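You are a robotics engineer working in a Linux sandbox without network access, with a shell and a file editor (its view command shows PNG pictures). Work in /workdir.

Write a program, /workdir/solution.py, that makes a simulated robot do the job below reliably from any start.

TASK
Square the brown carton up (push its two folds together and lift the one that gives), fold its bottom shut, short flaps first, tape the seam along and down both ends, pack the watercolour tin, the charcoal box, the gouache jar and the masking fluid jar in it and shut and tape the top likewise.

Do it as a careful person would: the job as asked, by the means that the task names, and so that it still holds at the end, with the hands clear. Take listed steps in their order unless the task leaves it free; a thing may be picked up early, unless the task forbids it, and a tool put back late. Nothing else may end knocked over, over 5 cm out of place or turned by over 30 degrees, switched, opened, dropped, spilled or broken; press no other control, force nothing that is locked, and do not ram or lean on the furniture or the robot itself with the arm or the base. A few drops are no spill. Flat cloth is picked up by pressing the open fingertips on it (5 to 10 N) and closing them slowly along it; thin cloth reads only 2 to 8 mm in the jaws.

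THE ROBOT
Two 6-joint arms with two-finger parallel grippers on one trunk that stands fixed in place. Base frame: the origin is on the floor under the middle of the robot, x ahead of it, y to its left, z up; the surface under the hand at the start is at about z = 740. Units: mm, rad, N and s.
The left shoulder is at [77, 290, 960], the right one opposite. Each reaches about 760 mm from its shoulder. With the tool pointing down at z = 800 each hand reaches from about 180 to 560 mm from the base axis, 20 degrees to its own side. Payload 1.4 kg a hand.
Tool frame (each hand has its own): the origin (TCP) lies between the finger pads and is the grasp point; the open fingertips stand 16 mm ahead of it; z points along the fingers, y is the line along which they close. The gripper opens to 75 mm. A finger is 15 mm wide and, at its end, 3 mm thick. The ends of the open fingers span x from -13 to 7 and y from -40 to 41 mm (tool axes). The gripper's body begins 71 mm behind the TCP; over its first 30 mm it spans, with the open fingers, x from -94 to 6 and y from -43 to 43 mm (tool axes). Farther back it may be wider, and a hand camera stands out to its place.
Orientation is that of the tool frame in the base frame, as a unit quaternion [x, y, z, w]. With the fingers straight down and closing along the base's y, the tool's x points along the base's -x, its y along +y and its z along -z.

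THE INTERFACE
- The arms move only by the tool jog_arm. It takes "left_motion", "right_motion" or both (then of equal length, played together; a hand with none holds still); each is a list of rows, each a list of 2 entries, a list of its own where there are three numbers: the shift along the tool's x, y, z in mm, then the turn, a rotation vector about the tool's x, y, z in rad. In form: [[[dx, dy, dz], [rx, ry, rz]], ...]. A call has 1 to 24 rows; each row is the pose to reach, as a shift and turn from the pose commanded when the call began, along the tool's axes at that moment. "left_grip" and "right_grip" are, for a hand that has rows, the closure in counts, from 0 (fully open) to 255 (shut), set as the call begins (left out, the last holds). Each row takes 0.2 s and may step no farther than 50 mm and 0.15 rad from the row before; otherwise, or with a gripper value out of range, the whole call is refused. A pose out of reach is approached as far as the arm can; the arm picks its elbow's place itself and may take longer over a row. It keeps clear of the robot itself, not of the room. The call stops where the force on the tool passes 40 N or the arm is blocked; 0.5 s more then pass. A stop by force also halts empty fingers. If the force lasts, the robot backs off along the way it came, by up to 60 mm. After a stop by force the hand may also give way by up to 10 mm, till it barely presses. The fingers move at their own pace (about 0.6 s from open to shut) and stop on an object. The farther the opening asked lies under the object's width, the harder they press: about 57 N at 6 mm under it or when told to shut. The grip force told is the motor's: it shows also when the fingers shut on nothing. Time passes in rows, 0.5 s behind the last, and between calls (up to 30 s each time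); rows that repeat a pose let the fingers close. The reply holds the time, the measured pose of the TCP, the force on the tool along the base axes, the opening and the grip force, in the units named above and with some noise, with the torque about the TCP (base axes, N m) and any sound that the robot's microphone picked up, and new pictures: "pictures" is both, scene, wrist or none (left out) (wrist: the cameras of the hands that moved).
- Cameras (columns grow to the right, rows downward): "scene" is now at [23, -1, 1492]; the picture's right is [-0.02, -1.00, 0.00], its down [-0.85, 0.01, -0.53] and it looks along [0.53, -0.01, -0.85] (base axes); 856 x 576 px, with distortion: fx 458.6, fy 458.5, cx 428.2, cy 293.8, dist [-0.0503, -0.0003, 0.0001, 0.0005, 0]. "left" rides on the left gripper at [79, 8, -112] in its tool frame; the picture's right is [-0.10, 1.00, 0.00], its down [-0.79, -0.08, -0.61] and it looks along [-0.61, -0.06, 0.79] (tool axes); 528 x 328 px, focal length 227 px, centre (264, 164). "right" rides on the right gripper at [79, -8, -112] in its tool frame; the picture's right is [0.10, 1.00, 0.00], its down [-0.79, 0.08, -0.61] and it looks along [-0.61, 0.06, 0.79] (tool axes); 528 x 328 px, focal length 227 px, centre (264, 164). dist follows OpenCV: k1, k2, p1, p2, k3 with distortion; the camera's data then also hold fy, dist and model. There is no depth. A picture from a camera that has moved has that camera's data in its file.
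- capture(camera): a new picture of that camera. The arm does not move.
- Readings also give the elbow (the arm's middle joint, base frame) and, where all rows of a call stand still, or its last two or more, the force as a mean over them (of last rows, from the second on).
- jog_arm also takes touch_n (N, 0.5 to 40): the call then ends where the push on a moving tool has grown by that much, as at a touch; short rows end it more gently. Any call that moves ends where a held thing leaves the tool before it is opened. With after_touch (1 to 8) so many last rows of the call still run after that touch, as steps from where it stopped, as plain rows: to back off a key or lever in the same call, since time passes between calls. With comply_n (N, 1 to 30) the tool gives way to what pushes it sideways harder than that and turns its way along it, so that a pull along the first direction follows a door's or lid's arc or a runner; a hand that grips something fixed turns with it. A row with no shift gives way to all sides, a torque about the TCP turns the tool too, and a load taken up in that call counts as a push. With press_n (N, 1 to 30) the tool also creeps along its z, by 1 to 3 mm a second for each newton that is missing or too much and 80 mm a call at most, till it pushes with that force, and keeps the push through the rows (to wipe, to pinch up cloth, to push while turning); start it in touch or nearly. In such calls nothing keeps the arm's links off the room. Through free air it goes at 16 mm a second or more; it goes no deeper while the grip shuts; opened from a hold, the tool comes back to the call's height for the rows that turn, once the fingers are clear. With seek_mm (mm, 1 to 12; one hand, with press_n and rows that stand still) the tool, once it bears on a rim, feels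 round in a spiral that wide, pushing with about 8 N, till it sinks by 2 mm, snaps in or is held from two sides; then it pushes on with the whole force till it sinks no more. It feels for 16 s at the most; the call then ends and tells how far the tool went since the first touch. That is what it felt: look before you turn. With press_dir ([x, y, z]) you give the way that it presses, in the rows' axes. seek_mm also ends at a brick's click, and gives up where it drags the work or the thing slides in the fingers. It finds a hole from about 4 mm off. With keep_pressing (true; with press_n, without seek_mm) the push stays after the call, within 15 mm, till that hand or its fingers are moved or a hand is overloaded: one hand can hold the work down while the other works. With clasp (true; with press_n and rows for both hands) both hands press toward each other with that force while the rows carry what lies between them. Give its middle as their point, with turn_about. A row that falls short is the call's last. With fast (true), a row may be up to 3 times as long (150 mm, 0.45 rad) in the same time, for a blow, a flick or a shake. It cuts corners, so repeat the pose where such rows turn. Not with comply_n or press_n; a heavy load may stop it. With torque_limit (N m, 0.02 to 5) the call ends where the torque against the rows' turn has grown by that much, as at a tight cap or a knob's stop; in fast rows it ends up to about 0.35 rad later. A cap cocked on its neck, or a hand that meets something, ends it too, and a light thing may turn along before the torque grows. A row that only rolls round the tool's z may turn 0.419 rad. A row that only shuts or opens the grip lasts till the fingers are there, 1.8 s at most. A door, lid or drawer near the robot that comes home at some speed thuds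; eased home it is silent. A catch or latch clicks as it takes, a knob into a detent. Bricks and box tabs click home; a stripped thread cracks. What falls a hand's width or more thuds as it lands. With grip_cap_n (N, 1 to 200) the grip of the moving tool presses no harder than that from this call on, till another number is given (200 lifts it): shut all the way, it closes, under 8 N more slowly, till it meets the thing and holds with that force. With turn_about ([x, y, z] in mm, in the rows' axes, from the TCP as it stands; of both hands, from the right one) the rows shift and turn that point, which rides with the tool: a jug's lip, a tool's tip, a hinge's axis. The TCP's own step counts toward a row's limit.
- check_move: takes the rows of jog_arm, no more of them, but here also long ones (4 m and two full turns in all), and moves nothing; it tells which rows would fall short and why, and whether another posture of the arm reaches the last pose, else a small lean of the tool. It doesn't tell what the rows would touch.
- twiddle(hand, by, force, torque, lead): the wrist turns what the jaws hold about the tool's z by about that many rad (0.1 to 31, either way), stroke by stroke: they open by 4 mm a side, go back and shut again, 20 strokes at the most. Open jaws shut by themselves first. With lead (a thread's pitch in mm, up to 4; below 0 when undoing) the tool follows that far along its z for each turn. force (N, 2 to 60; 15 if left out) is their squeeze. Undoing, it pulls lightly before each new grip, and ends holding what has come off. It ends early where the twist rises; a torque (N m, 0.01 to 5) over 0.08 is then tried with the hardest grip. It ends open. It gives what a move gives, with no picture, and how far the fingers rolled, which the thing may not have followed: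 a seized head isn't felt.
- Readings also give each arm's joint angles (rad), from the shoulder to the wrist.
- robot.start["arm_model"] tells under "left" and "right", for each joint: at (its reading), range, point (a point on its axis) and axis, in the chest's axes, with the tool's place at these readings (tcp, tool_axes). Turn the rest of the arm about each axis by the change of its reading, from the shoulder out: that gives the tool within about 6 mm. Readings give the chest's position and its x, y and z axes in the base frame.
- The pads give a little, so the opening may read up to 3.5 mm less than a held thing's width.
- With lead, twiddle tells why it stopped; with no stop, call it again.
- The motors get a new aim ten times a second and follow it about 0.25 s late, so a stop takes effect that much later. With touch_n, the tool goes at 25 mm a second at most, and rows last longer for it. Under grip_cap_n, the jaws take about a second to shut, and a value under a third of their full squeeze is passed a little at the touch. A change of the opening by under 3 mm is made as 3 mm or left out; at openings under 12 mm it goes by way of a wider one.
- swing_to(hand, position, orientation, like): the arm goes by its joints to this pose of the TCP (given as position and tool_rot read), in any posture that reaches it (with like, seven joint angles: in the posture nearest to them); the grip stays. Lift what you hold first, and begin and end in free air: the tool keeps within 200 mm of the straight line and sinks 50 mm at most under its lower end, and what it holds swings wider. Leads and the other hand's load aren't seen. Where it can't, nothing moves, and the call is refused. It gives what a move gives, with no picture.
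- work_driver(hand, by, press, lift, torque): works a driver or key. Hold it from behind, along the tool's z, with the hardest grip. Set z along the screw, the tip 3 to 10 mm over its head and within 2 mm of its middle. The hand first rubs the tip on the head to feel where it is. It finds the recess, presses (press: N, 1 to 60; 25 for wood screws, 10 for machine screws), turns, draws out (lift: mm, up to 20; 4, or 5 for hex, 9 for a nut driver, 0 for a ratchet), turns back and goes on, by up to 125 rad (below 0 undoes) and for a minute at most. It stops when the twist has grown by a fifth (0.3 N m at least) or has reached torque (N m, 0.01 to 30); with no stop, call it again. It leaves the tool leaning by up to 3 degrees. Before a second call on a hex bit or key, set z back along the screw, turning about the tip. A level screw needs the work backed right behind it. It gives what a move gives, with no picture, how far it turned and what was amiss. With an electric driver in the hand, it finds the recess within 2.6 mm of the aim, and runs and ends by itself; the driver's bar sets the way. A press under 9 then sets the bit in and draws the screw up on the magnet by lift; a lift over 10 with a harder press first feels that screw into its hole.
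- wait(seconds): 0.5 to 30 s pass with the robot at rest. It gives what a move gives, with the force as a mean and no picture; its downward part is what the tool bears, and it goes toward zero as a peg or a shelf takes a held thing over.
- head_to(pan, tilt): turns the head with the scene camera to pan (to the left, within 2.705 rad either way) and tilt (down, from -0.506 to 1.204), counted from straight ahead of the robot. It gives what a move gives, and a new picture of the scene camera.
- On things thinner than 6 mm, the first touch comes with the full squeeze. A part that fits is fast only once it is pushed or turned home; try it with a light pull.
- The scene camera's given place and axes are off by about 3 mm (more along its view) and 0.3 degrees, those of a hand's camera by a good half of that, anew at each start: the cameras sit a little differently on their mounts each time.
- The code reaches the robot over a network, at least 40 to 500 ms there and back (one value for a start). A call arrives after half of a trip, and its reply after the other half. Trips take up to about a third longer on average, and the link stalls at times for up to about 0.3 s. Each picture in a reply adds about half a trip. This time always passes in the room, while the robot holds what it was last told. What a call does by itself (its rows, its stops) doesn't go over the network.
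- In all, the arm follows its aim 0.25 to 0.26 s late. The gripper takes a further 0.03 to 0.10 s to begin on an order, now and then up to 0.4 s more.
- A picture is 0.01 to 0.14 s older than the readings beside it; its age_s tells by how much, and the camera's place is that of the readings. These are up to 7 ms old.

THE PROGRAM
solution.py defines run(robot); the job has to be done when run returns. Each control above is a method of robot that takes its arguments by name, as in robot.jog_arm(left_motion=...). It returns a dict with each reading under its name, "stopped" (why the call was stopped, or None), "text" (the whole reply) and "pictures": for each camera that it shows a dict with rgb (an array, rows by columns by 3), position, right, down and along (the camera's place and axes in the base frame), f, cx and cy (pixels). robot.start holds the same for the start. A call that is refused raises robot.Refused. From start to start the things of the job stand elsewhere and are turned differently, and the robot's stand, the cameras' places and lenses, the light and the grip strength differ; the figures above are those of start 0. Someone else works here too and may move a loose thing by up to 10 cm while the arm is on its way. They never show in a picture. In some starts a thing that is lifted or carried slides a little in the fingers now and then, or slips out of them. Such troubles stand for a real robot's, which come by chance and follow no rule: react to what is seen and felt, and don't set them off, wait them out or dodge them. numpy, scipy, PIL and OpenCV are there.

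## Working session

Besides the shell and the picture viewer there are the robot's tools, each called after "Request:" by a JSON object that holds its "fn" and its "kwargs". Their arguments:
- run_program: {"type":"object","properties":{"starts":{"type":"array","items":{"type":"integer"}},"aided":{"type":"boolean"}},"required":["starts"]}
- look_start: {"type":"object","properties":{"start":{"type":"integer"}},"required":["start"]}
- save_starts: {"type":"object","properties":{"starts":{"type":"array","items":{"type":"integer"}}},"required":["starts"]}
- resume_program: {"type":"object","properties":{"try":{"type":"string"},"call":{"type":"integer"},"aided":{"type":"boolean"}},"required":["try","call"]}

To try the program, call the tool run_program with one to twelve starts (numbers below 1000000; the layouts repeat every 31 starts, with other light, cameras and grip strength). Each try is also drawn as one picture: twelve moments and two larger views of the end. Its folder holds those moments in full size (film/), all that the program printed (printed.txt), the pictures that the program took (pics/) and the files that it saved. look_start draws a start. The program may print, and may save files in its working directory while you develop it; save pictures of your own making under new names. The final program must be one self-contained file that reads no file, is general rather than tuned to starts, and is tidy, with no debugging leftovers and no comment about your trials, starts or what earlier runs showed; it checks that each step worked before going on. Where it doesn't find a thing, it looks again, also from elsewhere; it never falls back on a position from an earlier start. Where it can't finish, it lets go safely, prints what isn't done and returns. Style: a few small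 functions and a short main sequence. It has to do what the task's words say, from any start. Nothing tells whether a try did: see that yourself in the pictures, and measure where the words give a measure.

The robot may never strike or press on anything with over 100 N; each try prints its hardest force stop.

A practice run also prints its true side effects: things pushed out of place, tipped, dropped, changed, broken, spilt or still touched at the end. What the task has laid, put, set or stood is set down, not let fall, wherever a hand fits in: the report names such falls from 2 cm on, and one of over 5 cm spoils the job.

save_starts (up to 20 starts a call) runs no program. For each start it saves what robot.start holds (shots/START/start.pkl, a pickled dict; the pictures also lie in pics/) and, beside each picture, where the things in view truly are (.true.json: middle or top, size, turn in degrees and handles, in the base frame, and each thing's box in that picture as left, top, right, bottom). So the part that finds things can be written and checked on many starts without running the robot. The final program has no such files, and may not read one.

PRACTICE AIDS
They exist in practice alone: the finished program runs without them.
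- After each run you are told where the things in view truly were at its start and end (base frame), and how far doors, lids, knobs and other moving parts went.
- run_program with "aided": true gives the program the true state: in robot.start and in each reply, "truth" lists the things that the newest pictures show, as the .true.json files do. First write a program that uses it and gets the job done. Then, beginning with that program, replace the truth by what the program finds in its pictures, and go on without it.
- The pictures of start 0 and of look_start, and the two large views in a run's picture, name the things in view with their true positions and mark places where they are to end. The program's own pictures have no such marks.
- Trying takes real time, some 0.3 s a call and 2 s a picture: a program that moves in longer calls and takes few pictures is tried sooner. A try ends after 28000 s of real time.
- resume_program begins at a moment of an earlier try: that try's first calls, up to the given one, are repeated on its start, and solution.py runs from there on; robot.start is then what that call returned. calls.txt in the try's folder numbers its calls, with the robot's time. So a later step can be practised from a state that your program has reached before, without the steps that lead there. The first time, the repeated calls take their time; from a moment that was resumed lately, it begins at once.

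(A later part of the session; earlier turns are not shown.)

Request:
{"fn": "run_program", "kwargs": {"starts": [1,2,6,8,11,12,14,20,24,25], "aided": true}}

```text
start 1: the program ran to its end; ended at 1245 s after 684 calls; force stops 0; side effects: none; picture: runs/077_start1/film.png
truly, at the start (base frame, mm): brown carton middle [402.0, -53.0, 742.0], turned -97.0 degrees; watercolour tin middle [436.0, 133.0, 751.0], turned 90.0 degrees; brown carton inside top [358.0, -48.0, 813.0], turned -97.0 degrees; charcoal box middle [624.0, 222.0, 753.0], turned 26.0 degrees; gouache jar middle [421.0, 218.0, 761.0], turned 131.0 degrees; masking fluid jar middle [577.0, 105.0, 761.0], turned -72.0 degrees; brown carton back bottom flap middle [300.0, -182.0, 751.0], turned to 0.0 degrees (shut 90.0, open 0.0); brown carton front bottom flap middle [317.0, -43.0, 742.0], turned to 0.0 degrees (shut 90.0, open 0.0); brown carton left bottom flap middle [324.0, -14.0, 748.0], turned to 0.0 degrees (shut 90.0, open 0.0); brown carton back wall middle [386.0, -192.0, 751.0], turned to 178.0 degrees (shut 90.0, open 0.0); brown carton left wall middle [406.0, -23.0, 748.0], turned to 2.0 degrees (shut 90.0, open 0.0); brown carton left top flap middle [488.0, -33.0, 748.0], turned to 0.0 degrees (shut 90.0, open 0.0); brown carton back top flap middle [472.0, -202.0, 751.0], turned to 0.0 degrees (shut 90.0, open 0.0); brown carton front top flap middle [488.0, -63.0, 742.0], turned to 0.0 degrees (shut 90.0, open 0.0)
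truly, at the end (base frame, mm): frame side middle [372.0, -704.0, 827.0], turned -90.0 degrees; frame side middle [372.0, -771.0, 827.0], turned 90.0 degrees; wooden holder middle [372.0, -737.0, 753.0], turned -90.0 degrees; glazing sheet middle [525.0, -730.0, 808.0], turned -90.0 degrees; red tape gun middle [507.0, -489.0, 769.0], turned 9.0 degrees; small picture middle [585.0, -730.0, 808.0], turned -90.0 degrees; slotted stand middle [557.0, -730.0, 754.0], turned -90.0 degrees
truly, parts that move: brown carton back bottom flap turns from 90 (shut) to 0 (open) degrees: 0 at the start, 0 to 90.4 on the way, 89.9 at the end; brown carton front bottom flap turns from 90 (shut) to 0 (open) degrees: 0 at the start, 0 to 90.4 on the way, 90 at the end; brown carton left bottom flap turns from 90 (shut) to 0 (open) degrees: 0 at the start, 0 to 164 on the way, 89.7 at the end; brown carton back wall turns from 90 (shut) to 0 (open) degrees: 178 at the start, 45 to 178 on the way, 92 at the end; brown carton left wall turns from 90 (shut) to 0 (open) degrees: 2 at the start, 2 to 135 on the way, 88 at the end; brown carton left top flap turns from 90 (shut) to 0 (open) degrees: 0 at the start, -115 to 161.6 on the way, 91.1 at the end; brown carton back top flap turns from 90 (shut) to 0 (open) degrees: 0 at the start, -0.8 to 90.4 on the way, 90.1 at the end; brown carton front top flap turns from 90 (shut) to 0 (open) degrees: 0 at the start, -1.8 to 90.4 on the way, 90.4 at the end
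DONE cpu 52

start 2: the program ran to its end; ended at 932 s after 516 calls; force stops 0; side effects: none; picture: runs/077_start2/film.png
truly, at the start (base frame, mm): brown carton middle [382.0, -178.0, 742.0], turned -80.0 degrees; watercolour tin middle [353.0, 107.0, 751.0], turned -101.0 degrees; brown carton inside top [338.0, -185.0, 813.0], turned -80.0 degrees; charcoal box middle [234.0, 125.0, 753.0], turned -160.0 degrees; gouache jar middle [441.0, 2.0, 761.0], turned -25.0 degrees; masking fluid jar middle [558.0, 134.0, 761.0], turned -84.0 degrees; brown carton left wall middle [377.0, -148.0, 748.0], turned to 2.0 degrees (shut 90.0, open 0.0); brown carton left bottom flap middle [295.0, -163.0, 748.0], turned to 0.0 degrees (shut 90.0, open 0.0); brown carton front bottom flap middle [297.0, -193.0, 742.0], turned to 0.0 degrees (shut 90.0, open 0.0); brown carton left top flap middle [458.0, -133.0, 748.0], turned to 0.0 degrees (shut 90.0, open 0.0); brown carton front top flap middle [467.0, -162.0, 742.0], turned to 0.0 degrees (shut 90.0, open 0.0); brown carton back wall middle [407.0, -315.0, 751.0], turned to 178.0 degrees (shut 90.0, open 0.0); brown carton back bottom flap middle [322.0, -331.0, 751.0], turned to 0.0 degrees (shut 90.0, open 0.0); brown carton back top flap middle [492.0, -300.0, 751.0], turned to 0.0 degrees (shut 90.0, open 0.0); carton leaflet middle [669.0, -222.0, 873.0], turned -88.0 degrees
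truly, at the end (base frame, mm): brown carton middle [437.0, -255.0, 792.0], turned -162.0 degrees; masking fluid jar middle [558.0, 134.0, 761.0], turned -84.0 degrees; frame side middle [322.0, -804.0, 827.0], turned -90.0 degrees; red tape gun middle [423.0, -506.0, 769.0], turned 51.0 degrees; brown carton back top flap middle [387.0, -120.0, 879.0], turned to -0.7 degrees (shut 90.0, open 0.0); frame side middle [322.0, -871.0, 827.0], turned 90.0 degrees; wooden holder middle [322.0, -837.0, 753.0], turned -90.0 degrees; brown carton left top flap middle [537.0, -146.0, 858.0], turned to -58.3 degrees (shut 90.0, open 0.0); glazing sheet middle [475.0, -830.0, 808.0], turned -90.0 degrees; brown carton front top flap middle [437.0, -255.0, 879.0], turned to 0.2 degrees (shut 90.0, open 0.0); small picture middle [535.0, -830.0, 808.0], turned -90.0 degrees
truly, parts that move: brown carton left wall turns from 90 (shut) to 0 (open) degrees: 2 at the start, 2 to 135 on the way, 87.2 at the end; brown carton left bottom flap turns from 90 (shut) to 0 (open) degrees: 0 at the start, 0 to 163.4 on the way, 89.7 at the end; brown carton front bottom flap turns from 90 (shut) to 0 (open) degrees: 0 at the start, 0 to 90.4 on the way, 90.1 at the end; brown carton left top flap turns from 90 (shut) to 0 (open) degrees: 0 at the start, -115 to 1.9 on the way, -58.3 at the end; brown carton front top flap turns from 90 (shut) to 0 (open) degrees: 0 at the start, -1.3 to 2.8 on the way, 0.2 at the end; brown carton back wall turns from 90 (shut) to 0 (open) degrees: 178 at the start, 45 to 178 on the way, 92.8 at the end; brown carton back bottom flap turns from 90 (shut) to 0 (open) degrees: 0 at the start, 0 to 90.4 on the way, 90 at the end; brown carton back top flap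 turns from 90 (shut) to 0 (open) degrees: 0 at the start, -0.7 to 1.6 on the way, -0.7 at the end
ERR Trouble('the gouache jar is lost') ['experiment:2092', 'job:2087', 'attempt:1892', 'refresh:1277', 'recover:1263', 'seek:1254'] cpu 45

start 6: the program ran to its end; ended at 1140 s after 718 calls; force stops 0; side effects: none; picture: runs/077_start6/film.png
truly, at the start (base frame, mm): brown carton middle [454.0, -159.0, 742.0], turned -89.0 degrees; watercolour tin middle [308.0, 27.0, 751.0], turned -91.0 degrees; brown carton inside top [409.0, -159.0, 813.0], turned -89.0 degrees; charcoal box middle [456.0, 169.0, 753.0], turned 58.0 degrees; gouache jar middle [461.0, 6.0, 761.0], turned 9.0 degrees; masking fluid jar middle [666.0, 88.0, 761.0], turned -138.0 degrees; brown carton left bottom flap middle [371.0, -129.0, 748.0], turned to 0.0 degrees (shut 90.0, open 0.0); brown carton front bottom flap middle [368.0, -160.0, 742.0], turned to 0.0 degrees (shut 90.0, open 0.0); brown carton left wall middle [454.0, -129.0, 748.0], turned to 2.0 degrees (shut 90.0, open 0.0); brown carton back bottom flap middle [369.0, -300.0, 751.0], turned to 0.0 degrees (shut 90.0, open 0.0); brown carton back wall middle [455.0, -299.0, 751.0], turned to 178.0 degrees (shut 90.0, open 0.0); brown carton left top flap middle [536.0, -128.0, 748.0], turned to 0.0 degrees (shut 90.0, open 0.0); brown carton front top flap middle [540.0, -158.0, 742.0], turned to 0.0 degrees (shut 90.0, open 0.0); brown carton back top flap middle [542.0, -298.0, 751.0], turned to 0.0 degrees (shut 90.0, open 0.0); carton leaflet middle [707.0, -201.0, 873.0], turned -87.0 degrees; red tape gun middle [561.0, -521.0, 769.0], turned 2.0 degrees
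truly, at the end (base frame, mm): frame side middle [372.0, -754.0, 827.0], turned -90.0 degrees; frame side middle [372.0, -821.0, 827.0], turned 90.0 degrees; wooden holder middle [372.0, -788.0, 753.0], turned -90.0 degrees; glazing sheet middle [525.0, -780.0, 808.0], turned -90.0 degrees; red tape gun middle [568.0, -530.0, 769.0], turned 1.0 degrees
truly, parts that move: brown carton left bottom flap turns from 90 (shut) to 0 (open) degrees: 0 at the start, 0 to 163.3 on the way, 89.7 at the end; brown carton front bottom flap turns from 90 (shut) to 0 (open) degrees: 0 at the start, 0 to 90.4 on the way, 90 at the end; brown carton left wall turns from 90 (shut) to 0 (open) degrees: 2 at the start, 2 to 135 on the way, 87.2 at the end; brown carton back bottom flap turns from 90 (shut) to 0 (open) degrees: 0 at the start, 0 to 90.4 on the way, 89.9 at the end; brown carton back wall turns from 90 (shut) to 0 (open) degrees: 178 at the start, 45 to 178 on the way, 92.8 at the end; brown carton left top flap turns from 90 (shut) to 0 (open) degrees: 0 at the start, -116.6 to 161.9 on the way, 90.1 at the end; brown carton front top flap turns from 90 (shut) to 0 (open) degrees: 0 at the start, -1.8 to 90.4 on the way, 90.3 at the end; brown carton back top flap turns from 90 (shut) to 0 (open) degrees: 0 at the start, -1.1 to 90.4 on the way, 90.1 at the end
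DONE cpu 60

start 8: the program ran to its end; ended at 1494 s after 792 calls; force stops 0; side effects: none; picture: runs/077_start8/film.png
truly, at the start (base frame, mm): watercolour tin middle [426.0, -52.0, 751.0], turned -84.0 degrees; brown carton inside top [552.0, -171.0, 813.0], turned -152.0 degrees; charcoal box middle [491.0, 69.0, 753.0], turned -146.0 degrees; gouache jar middle [673.0, -51.0, 761.0], turned -110.0 degrees; masking fluid jar middle [639.0, 26.0, 761.0], turned 14.0 degrees; brown carton back bottom flap middle [409.0, -200.0, 751.0], turned to 0.0 degrees (shut 90.0, open 0.0); brown carton back wall middle [450.0, -276.0, 751.0], turned to 178.0 degrees (shut 90.0, open 0.0); brown carton back top flap middle [490.0, -352.0, 751.0], turned to 0.0 degrees (shut 90.0, open 0.0); brown carton front bottom flap middle [533.0, -134.0, 742.0], turned to 0.0 degrees (shut 90.0, open 0.0); brown carton left bottom flap middle [561.0, -123.0, 748.0], turned to 0.0 degrees (shut 90.0, open 0.0); brown carton left wall middle [600.0, -196.0, 748.0], turned to 2.0 degrees (shut 90.0, open 0.0); brown carton left top flap middle [639.0, -269.0, 748.0], turned to 0.0 degrees (shut 90.0, open 0.0)
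truly, at the end (base frame, mm): frame side middle [472.0, -854.0, 827.0], turned -90.0 degrees; red tape gun middle [541.0, -637.0, 769.0], turned 7.0 degrees
truly, parts that move: brown carton back bottom flap turns from 90 (shut) to 0 (open) degrees: 0 at the start, 0 to 90.4 on the way, 90 at the end; brown carton back wall turns from 90 (shut) to 0 (open) degrees: 178 at the start, 45 to 178 on the way, 92.6 at the end; brown carton back top flap turns from 90 (shut) to 0 (open) degrees: 0 at the start, -1 to 90.4 on the way, 90.1 at the end; brown carton front bottom flap turns from 90 (shut) to 0 (open) degrees: 0 at the start, -0.1 to 90.4 on the way, 90 at the end; brown carton left bottom flap turns from 90 (shut) to 0 (open) degrees: 0 at the start, 0 to 163.6 on the way, 89.7 at the end; brown carton left wall turns from 90 (shut) to 0 (open) degrees: 2 at the start, 2 to 135 on the way, 87.4 at the end; brown carton left top flap turns from 90 (shut) to 0 (open) degrees: 0 at the start, -114.9 to 161.5 on the way, 90.4 at the end; brown carton right bottom flap turns from 90 (shut) to 0 (open) degrees: -0 at the start, -0 to 163.5 on the way, 89.7 at the end
DONE cpu 61

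start 11: the program ran to its end; ended at 756 s after 458 calls; force stops 1, the hardest at 40 N; side effects: none; picture: runs/077_start11/film.png
truly, at the start (base frame, mm): brown carton middle [475.0, -89.0, 742.0], turned -92.0 degrees; watercolour tin middle [730.0, 126.0, 751.0], turned 151.0 degrees; brown carton inside top [430.0, -87.0, 813.0], turned -92.0 degrees; charcoal box middle [436.0, 66.0, 753.0], turned -84.0 degrees; gouache jar middle [687.0, -66.0, 761.0], turned 105.0 degrees; masking fluid jar middle [565.0, 178.0, 761.0], turned -84.0 degrees; brown carton back bottom flap middle [384.0, -226.0, 751.0], turned to 0.0 degrees (shut 90.0, open 0.0); brown carton back wall middle [470.0, -229.0, 751.0], turned to 178.0 degrees (shut 90.0, open 0.0); brown carton front bottom flap middle [389.0, -86.0, 742.0], turned to 0.0 degrees (shut 90.0, open 0.0); brown carton left bottom flap middle [393.0, -56.0, 748.0], turned to 0.0 degrees (shut 90.0, open 0.0); brown carton left wall middle [476.0, -59.0, 748.0], turned to 2.0 degrees (shut 90.0, open 0.0); brown carton back top flap middle [556.0, -231.0, 751.0], turned to 0.0 degrees (shut 90.0, open 0.0); brown carton front top flap middle [561.0, -92.0, 742.0], turned to 0.0 degrees (shut 90.0, open 0.0); brown carton left top flap middle [558.0, -61.0, 748.0], turned to 0.0 degrees (shut 90.0, open 0.0); red tape gun middle [553.0, -535.0, 769.0], turned 26.0 degrees
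truly, at the end (base frame, mm): watercolour tin middle [787.0, 64.0, 751.0], turned 136.0 degrees; frame side middle [472.0, -754.0, 827.0], turned -90.0 degrees; frame side middle [472.0, -821.0, 827.0], turned 90.0 degrees; wooden holder middle [472.0, -788.0, 753.0], turned -90.0 degrees; red tape gun middle [554.0, -536.0, 769.0], turned 25.0 degrees
truly, parts that move: brown carton back bottom flap turns from 90 (shut) to 0 (open) degrees: 0 at the start, 0 to 90.3 on the way, 90 at the end; brown carton back wall turns from 90 (shut) to 0 (open) degrees: 178 at the start, 45 to 178 on the way, 92.7 at the end; brown carton front bottom flap turns from 90 (shut) to 0 (open) degrees: 0 at the start, 0 to 90.3 on the way, 90.1 at the end; brown carton left bottom flap turns from 90 (shut) to 0 (open) degrees: 0 at the start, 0 to 162 on the way, 89.8 at the end; brown carton left wall turns from 90 (shut) to 0 (open) degrees: 2 at the start, 2 to 135 on the way, 87.3 at the end; brown carton back top flap turns from 90 (shut) to 0 (open) degrees: 0 at the start, -0.5 to 3.8 on the way, -0.5 at the end; brown carton front top flap turns from 90 (shut) to 0 (open) degrees: 0 at the start, -4.5 to 4.8 on the way, -1.2 at the end; brown carton left top flap turns from 90 (shut) to 0 (open) degrees: 0 at the start, -119 to 1.4 on the way, -60.1 at the end
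ERR Trouble('no hand can move the watercolour tin') ['experiment:2092', 'job:2087', 'attempt:1893', 'pack:1836', 'approach:891', 'choose:1823', 'move_thing:1137', 'approach:891', 'choose:1130', 'bring cpu 46

start 12: the program ran to its end; ended at 1058 s after 674 calls; force stops 0; side effects: none; picture: runs/077_start12/film.png
truly, at the start (base frame, mm): brown carton middle [411.0, -171.0, 742.0], turned -92.0 degrees; watercolour tin middle [381.0, 26.0, 751.0], turned -131.0 degrees; brown carton inside top [367.0, -170.0, 813.0], turned -92.0 degrees; charcoal box middle [267.0, 147.0, 753.0], turned 56.0 degrees; gouache jar middle [531.0, 53.0, 761.0], turned -160.0 degrees; masking fluid jar middle [541.0, 134.0, 761.0], turned -109.0 degrees; brown carton left bottom flap middle [330.0, -138.0, 748.0], turned to 0.0 degrees (shut 90.0, open 0.0); brown carton front bottom flap middle [325.0, -168.0, 742.0], turned to 0.0 degrees (shut 90.0, open 0.0); brown carton left wall middle [412.0, -141.0, 748.0], turned to 2.0 degrees (shut 90.0, open 0.0); brown carton back bottom flap middle [321.0, -308.0, 751.0], turned to 0.0 degrees (shut 90.0, open 0.0); brown carton back wall middle [407.0, -311.0, 751.0], turned to 178.0 degrees (shut 90.0, open 0.0); brown carton left top flap middle [494.0, -143.0, 748.0], turned to 0.0 degrees (shut 90.0, open 0.0); brown carton front top flap middle [498.0, -173.0, 742.0], turned to 0.0 degrees (shut 90.0, open 0.0); brown carton back top flap middle [493.0, -313.0, 751.0], turned to 0.0 degrees (shut 90.0, open 0.0)
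truly, at the end (base frame, mm): red tape gun middle [428.0, -559.0, 769.0], turned 19.0 degrees; frame side middle [322.0, -804.0, 827.0], turned -90.0 degrees; frame side middle [322.0, -871.0, 827.0], turned 90.0 degrees; wooden holder middle [322.0, -837.0, 753.0], turned -90.0 degrees; glazing sheet middle [475.0, -830.0, 808.0], turned -90.0 degrees; brown carton back wall middle [381.0, -190.0, 792.0], turned to 92.8 degrees (shut 90.0, open 0.0); small picture middle [535.0, -830.0, 808.0], turned -90.0 degrees
truly, parts that move: brown carton left bottom flap turns from 90 (shut) to 0 (open) degrees: 0 at the start, 0 to 162.2 on the way, 89.7 at the end; brown carton front bottom flap turns from 90 (shut) to 0 (open) degrees: 0 at the start, 0 to 90.3 on the way, 90 at the end; brown carton left wall turns from 90 (shut) to 0 (open) degrees: 2 at the start, 2 to 135 on the way, 87.2 at the end; brown carton back bottom flap turns from 90 (shut) to 0 (open) degrees: 0 at the start, 0 to 90.3 on the way, 90 at the end; brown carton back wall turns from 90 (shut) to 0 (open) degrees: 178 at the start, 45 to 178 on the way, 92.8 at the end; brown carton left top flap turns from 90 (shut) to 0 (open) degrees: 0 at the start, -114.2 to 161.4 on the way, 90 at the end; brown carton front top flap turns from 90 (shut) to 0 (open) degrees: 0 at the start, -1.6 to 90.3 on the way, 90.3 at the end; brown carton back top flap turns from 90 (shut) to 0 (open) degrees: 0 at the start, -1.6 to 90.4 on the way, 90.1 at the end
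DONE cpu 54

start 14: the program ran to its end; ended at 1150 s after 705 calls; force stops 0; side effects: none; picture: runs/077_start14/film.png
truly, at the start (base frame, mm): watercolour tin middle [433.0, 68.0, 751.0], turned -154.0 degrees; brown carton inside top [401.0, -167.0, 813.0], turned -100.0 degrees; charcoal box middle [562.0, -16.0, 753.0], turned 86.0 degrees; gouache jar middle [547.0, 183.0, 761.0], turned -3.0 degrees; masking fluid jar middle [469.0, 185.0, 761.0], turned 176.0 degrees; brown carton left bottom flap middle [369.0, -131.0, 748.0], turned to 0.0 degrees (shut 90.0, open 0.0); brown carton front bottom flap middle [360.0, -160.0, 742.0], turned to 0.0 degrees (shut 90.0, open 0.0); brown carton left wall middle [450.0, -144.0, 748.0], turned to 2.0 degrees (shut 90.0, open 0.0); brown carton back bottom flap middle [337.0, -298.0, 751.0], turned to 0.0 degrees (shut 90.0, open 0.0); brown carton back wall middle [422.0, -312.0, 751.0], turned to 178.0 degrees (shut 90.0, open 0.0); brown carton left top flap middle [531.0, -158.0, 748.0], turned to 0.0 degrees (shut 90.0, open 0.0); brown carton front top flap middle [530.0, -188.0, 742.0], turned to 0.0 degrees (shut 90.0, open 0.0); brown carton back top flap middle [507.0, -326.0, 751.0], turned to 0.0 degrees (shut 90.0, open 0.0)
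truly, at the end (base frame, mm): frame side middle [422.0, -754.0, 827.0], turned -90.0 degrees; frame side middle [422.0, -821.0, 827.0], turned 90.0 degrees; wooden holder middle [422.0, -788.0, 753.0], turned -90.0 degrees
truly, parts that move: brown carton left bottom flap turns from 90 (shut) to 0 (open) degrees: 0 at the start, 0 to 163 on the way, 89.7 at the end; brown carton front bottom flap turns from 90 (shut) to 0 (open) degrees: 0 at the start, 0 to 90.4 on the way, 90 at the end; brown carton left wall turns from 90 (shut) to 0 (open) degrees: 2 at the start, 2 to 135 on the way, 87.3 at the end; brown carton back bottom flap turns from 90 (shut) to 0 (open) degrees: 0 at the start, 0 to 90.3 on the way, 90 at the end; brown carton back wall turns from 90 (shut) to 0 (open) degrees: 178 at the start, 45 to 178 on the way, 92.7 at the end; brown carton left top flap turns from 90 (shut) to 0 (open) degrees: 0 at the start, -117.5 to 161.2 on the way, 90 at the end; brown carton front top flap turns from 90 (shut) to 0 (open) degrees: 0 at the start, -1.6 to 90.3 on the way, 90.3 at the end; brown carton back top flap turns from 90 (shut) to 0 (open) degrees: 0 at the start, -1.6 to 90.4 on the way, 90.1 at the end
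DONE cpu 56

start 20: the program ran to its end; ended at 1421 s after 758 calls; force stops 1, the hardest at 40 N; side effects: none; picture: runs/077_start20/film.png
truly, at the start (base frame, mm): brown carton middle [432.0, -230.0, 742.0], turned -90.0 degrees; watercolour tin middle [477.0, -48.0, 751.0], turned 78.0 degrees; brown carton inside top [387.0, -230.0, 813.0], turned -90.0 degrees; charcoal box middle [352.0, 55.0, 753.0], turned -1.0 degrees; gouache jar middle [583.0, -108.0, 761.0], turned 179.0 degrees; masking fluid jar middle [314.0, -47.0, 761.0], turned 114.0 degrees; brown carton left bottom flap middle [350.0, -200.0, 748.0], turned to 0.0 degrees (shut 90.0, open 0.0); brown carton front bottom flap middle [346.0, -230.0, 742.0], turned to 0.0 degrees (shut 90.0, open 0.0); brown carton left wall middle [432.0, -200.0, 748.0], turned to 2.0 degrees (shut 90.0, open 0.0); brown carton back bottom flap middle [346.0, -370.0, 751.0], turned to 0.0 degrees (shut 90.0, open 0.0); brown carton back wall middle [432.0, -370.0, 751.0], turned to 178.0 degrees (shut 90.0, open 0.0); brown carton left top flap middle [514.0, -200.0, 748.0], turned to 0.0 degrees (shut 90.0, open 0.0); brown carton front top flap middle [518.0, -230.0, 742.0], turned to 0.0 degrees (shut 90.0, open 0.0); brown carton back top flap middle [518.0, -370.0, 751.0], turned to 0.0 degrees (shut 90.0, open 0.0)
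truly, at the end (base frame, mm): red tape gun middle [467.0, -617.0, 769.0], turned 9.0 degrees; frame side middle [372.0, -854.0, 827.0], turned -90.0 degrees; frame side middle [372.0, -921.0, 827.0], turned 90.0 degrees; wooden holder middle [372.0, -888.0, 753.0], turned -90.0 degrees
truly, parts that move: brown carton left bottom flap turns from 90 (shut) to 0 (open) degrees: 0 at the start, 0 to 163.1 on the way, 89.7 at the end; brown carton front bottom flap turns from 90 (shut) to 0 (open) degrees: 0 at the start, 0 to 90.4 on the way, 90 at the end; brown carton left wall turns from 90 (shut) to 0 (open) degrees: 2 at the start, 2 to 135 on the way, 87.2 at the end; brown carton back bottom flap turns from 90 (shut) to 0 (open) degrees: 0 at the start, 0 to 90.4 on the way, 89.9 at the end; brown carton back wall turns from 90 (shut) to 0 (open) degrees: 178 at the start, 45 to 178 on the way, 92.8 at the end; brown carton left top flap turns from 90 (shut) to 0 (open) degrees: 0 at the start, -114.6 to 161.5 on the way, 91 at the end; brown carton front top flap turns from 90 (shut) to 0 (open) degrees: 0 at the start, -1.6 to 90.4 on the way, 90.4 at the end; brown carton back top flap turns from 90 (shut) to 0 (open) degrees: 0 at the start, -0.9 to 90.4 on the way, 90.1 at the end
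DONE cpu 60

start 24: the program ran to its end; ended at 635 s after 349 calls; force stops 0; side effects: none; picture: runs/077_start24/film.png
truly, at the start (base frame, mm): brown carton middle [436.0, -149.0, 742.0], turned -75.0 degrees; watercolour tin middle [519.0, 96.0, 751.0], turned -38.0 degrees; brown carton inside top [393.0, -161.0, 813.0], turned -75.0 degrees; charcoal box middle [362.0, 94.0, 753.0], turned -24.0 degrees; gouache jar middle [458.0, 201.0, 761.0], turned 18.0 degrees; masking fluid jar middle [695.0, 24.0, 761.0], turned -28.0 degrees; brown carton left bottom flap middle [349.0, -142.0, 748.0], turned to 0.0 degrees (shut 90.0, open 0.0); brown carton front bottom flap middle [353.0, -172.0, 742.0], turned to 0.0 degrees (shut 90.0, open 0.0); brown carton left wall middle [428.0, -120.0, 748.0], turned to 2.0 degrees (shut 90.0, open 0.0); brown carton back bottom flap middle [389.0, -307.0, 751.0], turned to 0.0 degrees (shut 90.0, open 0.0); brown carton left top flap middle [508.0, -99.0, 748.0], turned to 0.0 degrees (shut 90.0, open 0.0); brown carton front top flap middle [519.0, -127.0, 742.0], turned to 0.0 degrees (shut 90.0, open 0.0); brown carton back wall middle [472.0, -284.0, 751.0], turned to 178.0 degrees (shut 90.0, open 0.0); brown carton back top flap middle [556.0, -262.0, 751.0], turned to 0.0 degrees (shut 90.0, open 0.0)
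truly, at the end (base frame, mm): brown carton middle [367.0, -160.0, 861.0], turned -36.0 degrees; masking fluid jar middle [605.0, 114.0, 761.0], turned -28.0 degrees; frame side middle [422.0, -754.0, 827.0], turned -90.0 degrees; frame side middle [422.0, -821.0, 827.0], turned 90.0 degrees; wooden holder middle [422.0, -788.0, 753.0], turned -90.0 degrees
truly, parts that move: brown carton left bottom flap turns from 90 (shut) to 0 (open) degrees: 0 at the start, 0 to 163.4 on the way, 90.5 at the end; brown carton front bottom flap turns from 90 (shut) to 0 (open) degrees: 0 at the start, -0.1 to 90.4 on the way, 52.7 at the end; brown carton left wall turns from 90 (shut) to 0 (open) degrees: 2 at the start, 2 to 135 on the way, 88.5 at the end; brown carton back bottom flap turns from 90 (shut) to 0 (open) degrees: 0 at the start, 0 to 90.4 on the way, 51.4 at the end; brown carton left top flap turns from 90 (shut) to 0 (open) degrees: 0 at the start, 0 to 1.9 on the way, 1.2 at the end; brown carton front top flap turns from 90 (shut) to 0 (open) degrees: 0 at the start, -1.6 to 2.9 on the way, 0.7 at the end; brown carton back wall turns from 90 (shut) to 0 (open) degrees: 178 at the start, 45 to 178 on the way, 91.5 at the end; brown carton back top flap turns from 90 (shut) to 0 (open) degrees: 0 at the start, -0.6 to 1.5 on the way, 0.8 at the end
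ERR Trouble("the tape gun can't be found") ['experiment:2092', 'job:2087', 'attempt:1893', 'tape_seam:1766', 'take_gun:1661', 'move_thing:1137', 'approach:898', 'find:883'] cpu 36

start 25: the program ran to its end; ended at 1387 s after 719 calls; force stops 0; side effects: none; picture: runs/077_start25/film.png
truly, at the start (base frame, mm): brown carton middle [396.0, -163.0, 742.0], turned -75.0 degrees; watercolour tin middle [325.0, 141.0, 751.0], turned -78.0 degrees; brown carton inside top [353.0, -174.0, 813.0], turned -75.0 degrees; charcoal box middle [499.0, 56.0, 753.0], turned 106.0 degrees; gouache jar middle [550.0, 205.0, 761.0], turned -135.0 degrees; masking fluid jar middle [625.0, 161.0, 761.0], turned 7.0 degrees; brown carton left bottom flap middle [309.0, -155.0, 748.0], turned to 0.0 degrees (shut 90.0, open 0.0); brown carton front bottom flap middle [313.0, -185.0, 742.0], turned to 0.0 degrees (shut 90.0, open 0.0); brown carton left wall middle [388.0, -134.0, 748.0], turned to 2.0 degrees (shut 90.0, open 0.0); brown carton back bottom flap middle [349.0, -320.0, 751.0], turned to 0.0 degrees (shut 90.0, open 0.0); brown carton left top flap middle [468.0, -113.0, 748.0], turned to 0.0 degrees (shut 90.0, open 0.0); brown carton back wall middle [432.0, -298.0, 751.0], turned to 178.0 degrees (shut 90.0, open 0.0); brown carton front top flap middle [479.0, -141.0, 742.0], turned to 0.0 degrees (shut 90.0, open 0.0); brown carton back top flap middle [515.0, -276.0, 751.0], turned to 0.0 degrees (shut 90.0, open 0.0); carton leaflet middle [696.0, -210.0, 873.0], turned -94.0 degrees
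truly, at the end (base frame, mm): frame side middle [372.0, -754.0, 827.0], turned -90.0 degrees; frame side middle [372.0, -821.0, 827.0], turned 90.0 degrees; wooden holder middle [372.0, -788.0, 753.0], turned -90.0 degrees; glazing sheet middle [525.0, -780.0, 808.0], turned -90.0 degrees; red tape gun middle [549.0, -550.0, 769.0], turned 15.0 degrees
truly, parts that move: brown carton left bottom flap turns from 90 (shut) to 0 (open) degrees: 0 at the start, 0 to 162.2 on the way, 89.7 at the end; brown carton front bottom flap turns from 90 (shut) to 0 (open) degrees: 0 at the start, 0 to 90.4 on the way, 90.1 at the end; brown carton left wall turns from 90 (shut) to 0 (open) degrees: 2 at the start, 2 to 135 on the way, 87.2 at the end; brown carton back bottom flap turns from 90 (shut) to 0 (open) degrees: 0 at the start, 0 to 90.4 on the way, 90 at the end; brown carton left top flap turns from 90 (shut) to 0 (open) degrees: 0 at the start, -114.8 to 161.4 on the way, 91.2 at the end; brown carton back wall turns from 90 (shut) to 0 (open) degrees: 178 at the start, 45 to 178 on the way, 92.8 at the end; brown carton front top flap turns from 90 (shut) to 0 (open) degrees: 0 at the start, -1.3 to 90.4 on the way, 90.4 at the end; brown carton back top flap turns from 90 (shut) to 0 (open) degrees: 0 at the start, -0.9 to 90.4 on the way, 90.1 at the end
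DONE cpu 51
```

```bash
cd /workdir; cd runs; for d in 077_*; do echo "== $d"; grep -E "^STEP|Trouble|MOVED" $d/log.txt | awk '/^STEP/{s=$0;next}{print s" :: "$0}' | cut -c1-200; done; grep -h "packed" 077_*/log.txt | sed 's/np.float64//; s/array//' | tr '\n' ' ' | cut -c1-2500
```

```text
== 077_start1
== 077_start11
STEP 1 square_up ::   MOVED ('charcoal box', (np.float64(66.61758099414759), np.float64(0.013147666476024819)))
STEP 11 pack watercolour tin :: Trouble: no hand can move the watercolour tin.
STEP 11 pack watercolour tin :: Trouble: a move ended early: stopped in row 2 (left hand): the force on the tool passed its limit at 40 N (the readings are from after the stop); the commanded pose is 
STEP 11 pack watercolour tin :: Trouble: a move ended early: stopped in row 4 (left hand): the arm was blocked (hand on something outside); the commanded pose is now the measured one.
STEP 11 pack watercolour tin ::   MOVED ('watercolour tin', (np.float64(15.843216049309902), np.float64(0.02832765086800117)))
STEP 11 pack watercolour tin :: Trouble: no hand can move the watercolour tin.
STEP 11 pack watercolour tin :: ERR Trouble('no hand can move the watercolour tin') ['experiment:2092', 'job:2087', 'attempt:1893', 'pack:1836', 'approach:891', 'choose:1823', 'move_thing:1137', 'appr
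== 077_start12
STEP 13 pack gouache jar ::   MOVED ('gouache jar', (np.float64(81.08303473971404), np.float64(0.0)))
== 077_start14
STEP 12 pack charcoal box ::   MOVED ('charcoal box', (np.float64(83.51569265691307), np.float64(0.006137402603044614)))
== 077_start2
STEP 13 pack gouache jar :: Trouble: the gouache jar can't be found.
STEP 13 pack gouache jar :: Trouble: the gouache jar is lost.
STEP 13 pack gouache jar :: Trouble: the gouache jar is lost.
STEP 13 pack gouache jar :: Trouble: the gouache jar is lost.
STEP 13 pack gouache jar :: ERR Trouble('the gouache jar is lost') ['experiment:2092', 'job:2087', 'attempt:1892', 'refresh:1277', 'recover:1263', 'seek:1254']
== 077_start20
STEP 1 square_up ::   MOVED ('masking fluid jar', (np.float64(67.35297543787397), np.float64(0.0)))
STEP 1 square_up :: Trouble: a move ended early: stopped in row 3 (right hand): the force on the tool passed its limit at 40 N (the readings are from after the stop); the commanded pose is now the mea
STEP 14 pack masking fluid jar :: Trouble: a move ended early: stopped in row 5 (right hand): the held thing left the tool; the commanded pose is now the measured one.
== 077_start24
STEP 1 square_up ::   MOVED ('masking fluid jar', (np.float64(14.89784542028212), np.float64(0.0)))
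STEP 5 tape_seam :: Trouble: a move ended early: stopped in row 14 (right hand): the held thing left the tool; the commanded pose is now the measured one.
STEP 5 tape_seam :: Trouble: the tape gun can't be found.
STEP 5 tape_seam :: Trouble: the tape gun can't be found.
STEP 5 tape_seam :: Trouble: the tape gun can't be found.
STEP 5 tape_seam :: ERR Trouble("the tape gun can't be found") ['experiment:2092', 'job:2087', 'attempt:1893', 'tape_seam:1766', 'take_gun:1661', 'move_thing:1137', 'approach:898', 'find:883']
== 077_start25
STEP 18 tape_seam :: Trouble: a move ended early: stopped in row 8 (right hand): the held thing left the tool; the commanded pose is now the measured one.
== 077_start6
STEP 1 square_up ::   MOVED ('watercolour tin', (np.float64(90.91557456308598), np.float64(0.12615411133322024)))
== 077_start8
STEP 5 tape_seam :: Trouble: no tape comes off the roll.
STEP 11 pack watercolour tin ::   MOVED ('watercolour tin', (np.float64(31.14780102455656), np.float64(0.004875245454666405)))
STEP 19 return_gun :: Trouble: no hand can move the tape gun.
   packed ((0.8333333333333334), ([25.1, -3.7,  8. ]))    packed ((1.0), ([-33.4,   2.4,   8. ]))    packed ((0.85), ([25. , -1.9, 30. ]))    packed ((0.85), ([-33.8,  -3. ,  34. ]))    packed ((0.9285714285714286), ([29.5, -0.6,  8. ]))    packed ((1.0), ([-32.4,  -3.4,   8. ]))    packed ((0.75), ([27.5, -1.3, 30. ]))    packed ((0.85), ([-32.7,   0.3,  34. ]))    packed ((0.8536585365853658), ([27.2,  1.5,  8. ]))    packed ((1.0), ([-34.8,  -3.3,   8. ]))    packed ((0.75), ([27.9, -3.6, 30. ]))    packed ((0.85), ([-33.2,  -1.1,  34. ]))    packed ((0.6829268292682927), ([28.4, -1.3,  8. ]))    packed ((1.0), ([-37.7,  -3.3,   8. ]))    packed ((0.813953488372093), ([27.1, -5.1,  8. ]))    packed ((1.0), ([-32.7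,  -3.6,   8. ]))    packed ((0.8), ([28.4, -1. , 30. ]))    packed ((0.55), ([-158.1,   14.2,    8. ]))    packed ((0.75), ([-31.3,  -1.4,  34. ]))    packed ((0.9767441860465116), ([29. , -6.5,  8. ]))    packed ((1.0), ([-30.9,  -5. ,   8. ]))    packed ((0.75), ([26.2, -4.1, 30. ]))    packed ((0.8), ([-30.5,  -3.1,  34. ]))    packed ((0.8809523809523809), ([27.1, -3. ,  8. ]))    packed ((1.0), ([-31.4,  -5.1,   8. ]))    packed ((0.7), ([27.2, -2.4, 30. ]))    packed ((0.85), ([-32.3,  -0.5,  34. ]))    packed ((0.8048780487804879), ([27.4,  1.1,  8. ]))    packed ((0.9722222222222222), ([-32.3,   0. ,   8. ]))    packed ((1.0), ([26.6, -1.9, 30. ]))    packed ((0.95), ([-29.7,   0.1,  34. ])) 
```

```bash
cd /workdir/x; cat t18.py lg.py; sed -n '/^STEP 12/,$p' ../runs/077_start2/log.txt | cut -c1-200 | head -40; grep SNAP ../runs/077_start2/log.txt | tr '\n' ' '; sed -n '/^STEP 5/,$p' ../runs/077_start24/log.txt | cut -c1-200 | head -30; grep SNAP ../runs/077_start24/log.txt | tr '\n' ' '
```

```text
# t18.py RUN from to name : truth of a thing and hand per call
import pickle,sys
run,a,b,name=sys.argv[1],int(sys.argv[2]),int(sys.argv[3]),sys.argv[4]; I=lambda v:','.join('%d'%round(x) for x in v); last=None
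for n,k,kw,r in pickle.load(open(f'/workdir/runs/{run}/dev.pkl','rb'))['log']:
    if a<=n<=b and k!='capture':
        t=next((t for t in r.get('truth',[]) if name in t['name']),None)
        h=sys.argv[5]
        print(n,k[:5],kw.get(h+'_grip',''),I(r[h+'_position']),'F',I(r[h+'_contact_force']),'w%.0f'%r[h+'_width'],'|',(I(t['centre']),t.get('yaw'),t.get('tilt')) if t else '',r.get('heard') or '',(r.get('stopped') or '')[:50])
# lg.py RUN_startN from to : calls with readings
import sys,pickle,numpy as np
L=pickle.load(open(f'/workdir/runs/{sys.argv[1]}/dev.pkl','rb'))['log']
a,b=int(sys.argv[2]),int(sys.argv[3]); I=lambda v:','.join('%d'%round(x) for x in v)
for n,name,kw,r in L:
    if a<=n<=b:
        o=f'{n} {name} {kw or ""}'
        if 'clock' in r: o+=f" t{r['clock']:.0f}"+''.join(f" | {h[0]} {I(r[h+'_position'])} F {I(r[h+'_contact_force'])} w{r[h+'_width']:.1f} g{r[h+'_grip_force']:.0f}" for h in ('left','right') if h+'_position' in r and (len(sys.argv)<5 or h[0] in sys.argv[4]))
        print(o,r.get('heard') or '',r.get('stopped') or '')
STEP 12 pack charcoal box
  mouth 0 #446 | l p 223,573,1005 off -1,1,1 deg 0,0,0 F 1,0,-1 w 75 | r p 397,-187,868 off -1,1,-1 deg 0,0,0 F 2,-1,0 w 35
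  slot 0 #448 b_f:89 f_f:90 l_f:89 ltf:-58 lw:87 r_f:89 rtf:-56 [414.0, -190.0, 748.0] -164.0 tilt 90
  slot 0 #448 | l p 224,574,1006 off -1,1,2 deg 0,0,0 F 0,0,0 w 75 | r p 383,-159,779 off -6,3,5 deg 0,1,0 F 0,0,3 w 35
   packed (np.float64(1.0), array([-37.7,  -3.3,   8. ]))
  carton [ 407.7 -185.5  -71.7   92.8  -57.   -57.     0.     0.     3. ]
  true #452 b_f:90 f_f:90 l_f:89 ltf:-58 lw:87 r_f:89 rtf:-56 [415.0, -187.0, 748.0] -162.0 tilt 90
SNAP 13 452 t=774
STEP 13 pack gouache jar
Trouble: the gouache jar can't be found.
   stance ('gouache jar', 0, 0, 0, array([494.5, 169.2,   0. ]))
   stance ('gouache jar', -1, 0, 0, array([494.5, 169.2,   0. ]))
   stance ('gouache jar', 0, 0, 0, array([494.5, 169.2,   0. ]))
   stance ('gouache jar', 0, 1, 0, array([494.5, 169.2,   0. ]))
   stance ('gouache jar', 0, 2, 0, array([494.5, 169.2,   0. ]))
   stance ('gouache jar', -1, 0, 0, array([494.5, 169.2,   0. ]))
   stance ('gouache jar', -1, 1, 0, array([494.5, 169.2,   0. ]))
   stance ('gouache jar', -1, 2, 0, array([494.5, 169.2,   0. ]))
Trouble: the gouache jar is lost.
   stance ('gouache jar', 0, 0, 0, array([494.5, 169.2,   0. ]))
   stance ('gouache jar', -1, 0, 0, array([494.5, 169.2,   0. ]))
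   stance ('gouache jar', 0, 0, 0, array([494.5, 169.2,   0. ]))
   stance ('gouache jar', 0, 1, 0, array([494.5, 169.2,   0. ]))
   stance ('gouache jar', 0, 2, 0, array([494.5, 169.2,   0. ]))
   stance ('gouache jar', -1, 0, 0, array([494.5, 169.2,   0. ]))
   stance ('gouache jar', -1, 1, 0, array([494.5, 169.2,   0. ]))
   stance ('gouache jar', -1, 2, 0, array([494.5, 169.2,   0. ]))
Trouble: the gouache jar is lost.
   stance ('gouache jar', 0, 0, 0, array([494.5, 169.2,   0. ]))
   stance ('gouache jar', -1, 0, 0, array([494.5, 169.2,   0. ]))
   stance ('gouache jar', 0, 0, 0, array([494.5, 169.2,   0. ]))
   stance ('gouache jar', 0, 1, 0, array([494.5, 169.2,   0. ]))
   stance ('gouache jar', 0, 2, 0, array([494.5, 169.2,   0. ]))
   stance ('gouache jar', -1, 0, 0, array([494.5, 169.2,   0. ]))
   stance ('gouache jar', -1, 1, 0, array([494.5, 169.2,   0. ]))
   stance ('gouache jar', -1, 2, 0, array([494.5, 169.2,   0. ]))
Trouble: the gouache jar is lost.
ERR Trouble('the gouache jar is lost') ['experiment:2092', 'job:2087', 'attempt:1892', 'refresh:1277', 'recover:1263', 'seek:1254']
SNAP 0 0 t=0 SNAP 1 23 t=46 SNAP 2 95 t=178 SNAP 3 117 t=212 SNAP 4 144 t=253 SNAP 5 176 t=297 SNAP 6 284 t=490 SNAP 7 308 t=528 SNAP 8 331 t=566 SNAP 9 353 t=600 SNAP 10 370 t=626 SNAP 11 382 t=648 SNAP 12 417 t=708 SNAP 13 452 t=774 STEP 5 tape_seam
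   judge 1.00 419,-104,-2,87,92,92,50,50,1
   judge 0.98 419,-105,-2,87,92,92,50,90,1
   judge 0.98 420,-105,-2,87,92,92,90,50,1
   judge 0.95 420,-105,-2,87,92,92,90,90,1
  carry 0 #223 | l p 393,11,885 off -2,-4,1 deg -1,0,-2 F 0,6,-2 w 12 | r p 436,-220,885 off 3,0,1 deg 0,-1,-1 F 0,-5,1 w 12
  carry 0 #224 | l p 371,4,887 off -1,-5,2 deg -1,0,-1 F -1,4,-1 w 12 | r p 455,-214,885 off 3,-1,1 deg 0,0,-1 F 1,-6,2 w 12
  carry 0 #225 | l p 350,-6,888 off 1,-6,3 deg -1,-1,-2 F -2,5,-2 w 12 | r p 473,-203,885 off 3,1,2 deg 0,0,-1 F 2,-5,0 w 12
  carry 0 #226 | l p 331,-19,889 off 2,-6,3 deg -1,-1,-1 F -6,7,0 w 12 | r p 489,-190,885 off 2,0,1 deg 0,0,-1 F 3,-4,1 w 12
  carry 0 #227 | l p 317,-35,890 off 4,-6,3 deg -2,-1,-1 F -6,7,0 w 12 | r p 504,-173,885 off 3,0,2 deg -1,0,-1 F 5,-3,1 w 12
  carry 0 #228 | l p 316,-33,889 off 3,-4,7 deg -2,-1,0 F -7,6,4 w 12 | r p 503,-171,885 off 2,2,7 deg 0,-1,0 F 6,-6,4 w 12
  gun 0 #241 b_f:48 f_f:49 l_f:90 lw:89 r_f:88 [409.0, -98.0, 906.0] -36.0 tilt 90
  gun 0 #241 | l p 281,-6,942 off -1,1,-1 deg 0,0,0 F 0,2,0 w 12 | r p 474,-553,797 off -2,2,-6 deg 0,1,0 F 0,0,-5 w 22
Trouble: a move ended early: stopped in row 14 (right hand): the held thing left the tool; the commanded pose is now the measured one.
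   judge 0.91 411,-103,55,88,92,92,50,50,1
   judge 0.85 412,-104,55,89,92,92,50,90,1
   judge 0.86 412,-103,55,87,92,92,90,50,1
   judge 0.80 413,-104,55,89,92,92,90,90,1
Trouble: the tape gun can't be found.
   judge 0.91 411,-103,55,88,92,92,50,50,1
   judge 0.85 412,-104,55,89,92,92,50,90,1
   judge 0.86 412,-103,55,87,92,92,90,50,1
   judge 0.80 413,-104,55,89,92,92,90,90,1
Trouble: the tape gun can't be found.
   judge 0.91 411,-103,55,88,92,92,50,50,1
   judge 0.85 412,-104,55,89,92,92,50,90,1
   judge 0.86 412,-103,55,87,92,92,90,50,1
   judge 0.80 413,-104,55,89,92,92,90,90,1
Trouble: the tape gun can't be found.
ERR Trouble("the tape gun can't be found") ['experiment:2092', 'job:2087', 'attempt:1893', 'tape_seam:1766', 'take_gun:1661', 'move_thing:1137', 'approach:898', 'find:883']
SNAP 0 0 t=0 SNAP 1 25 t=49 SNAP 2 129 t=225 SNAP 3 153 t=259 SNAP 4 180 t=297 SNAP 5 212 t=339 
```

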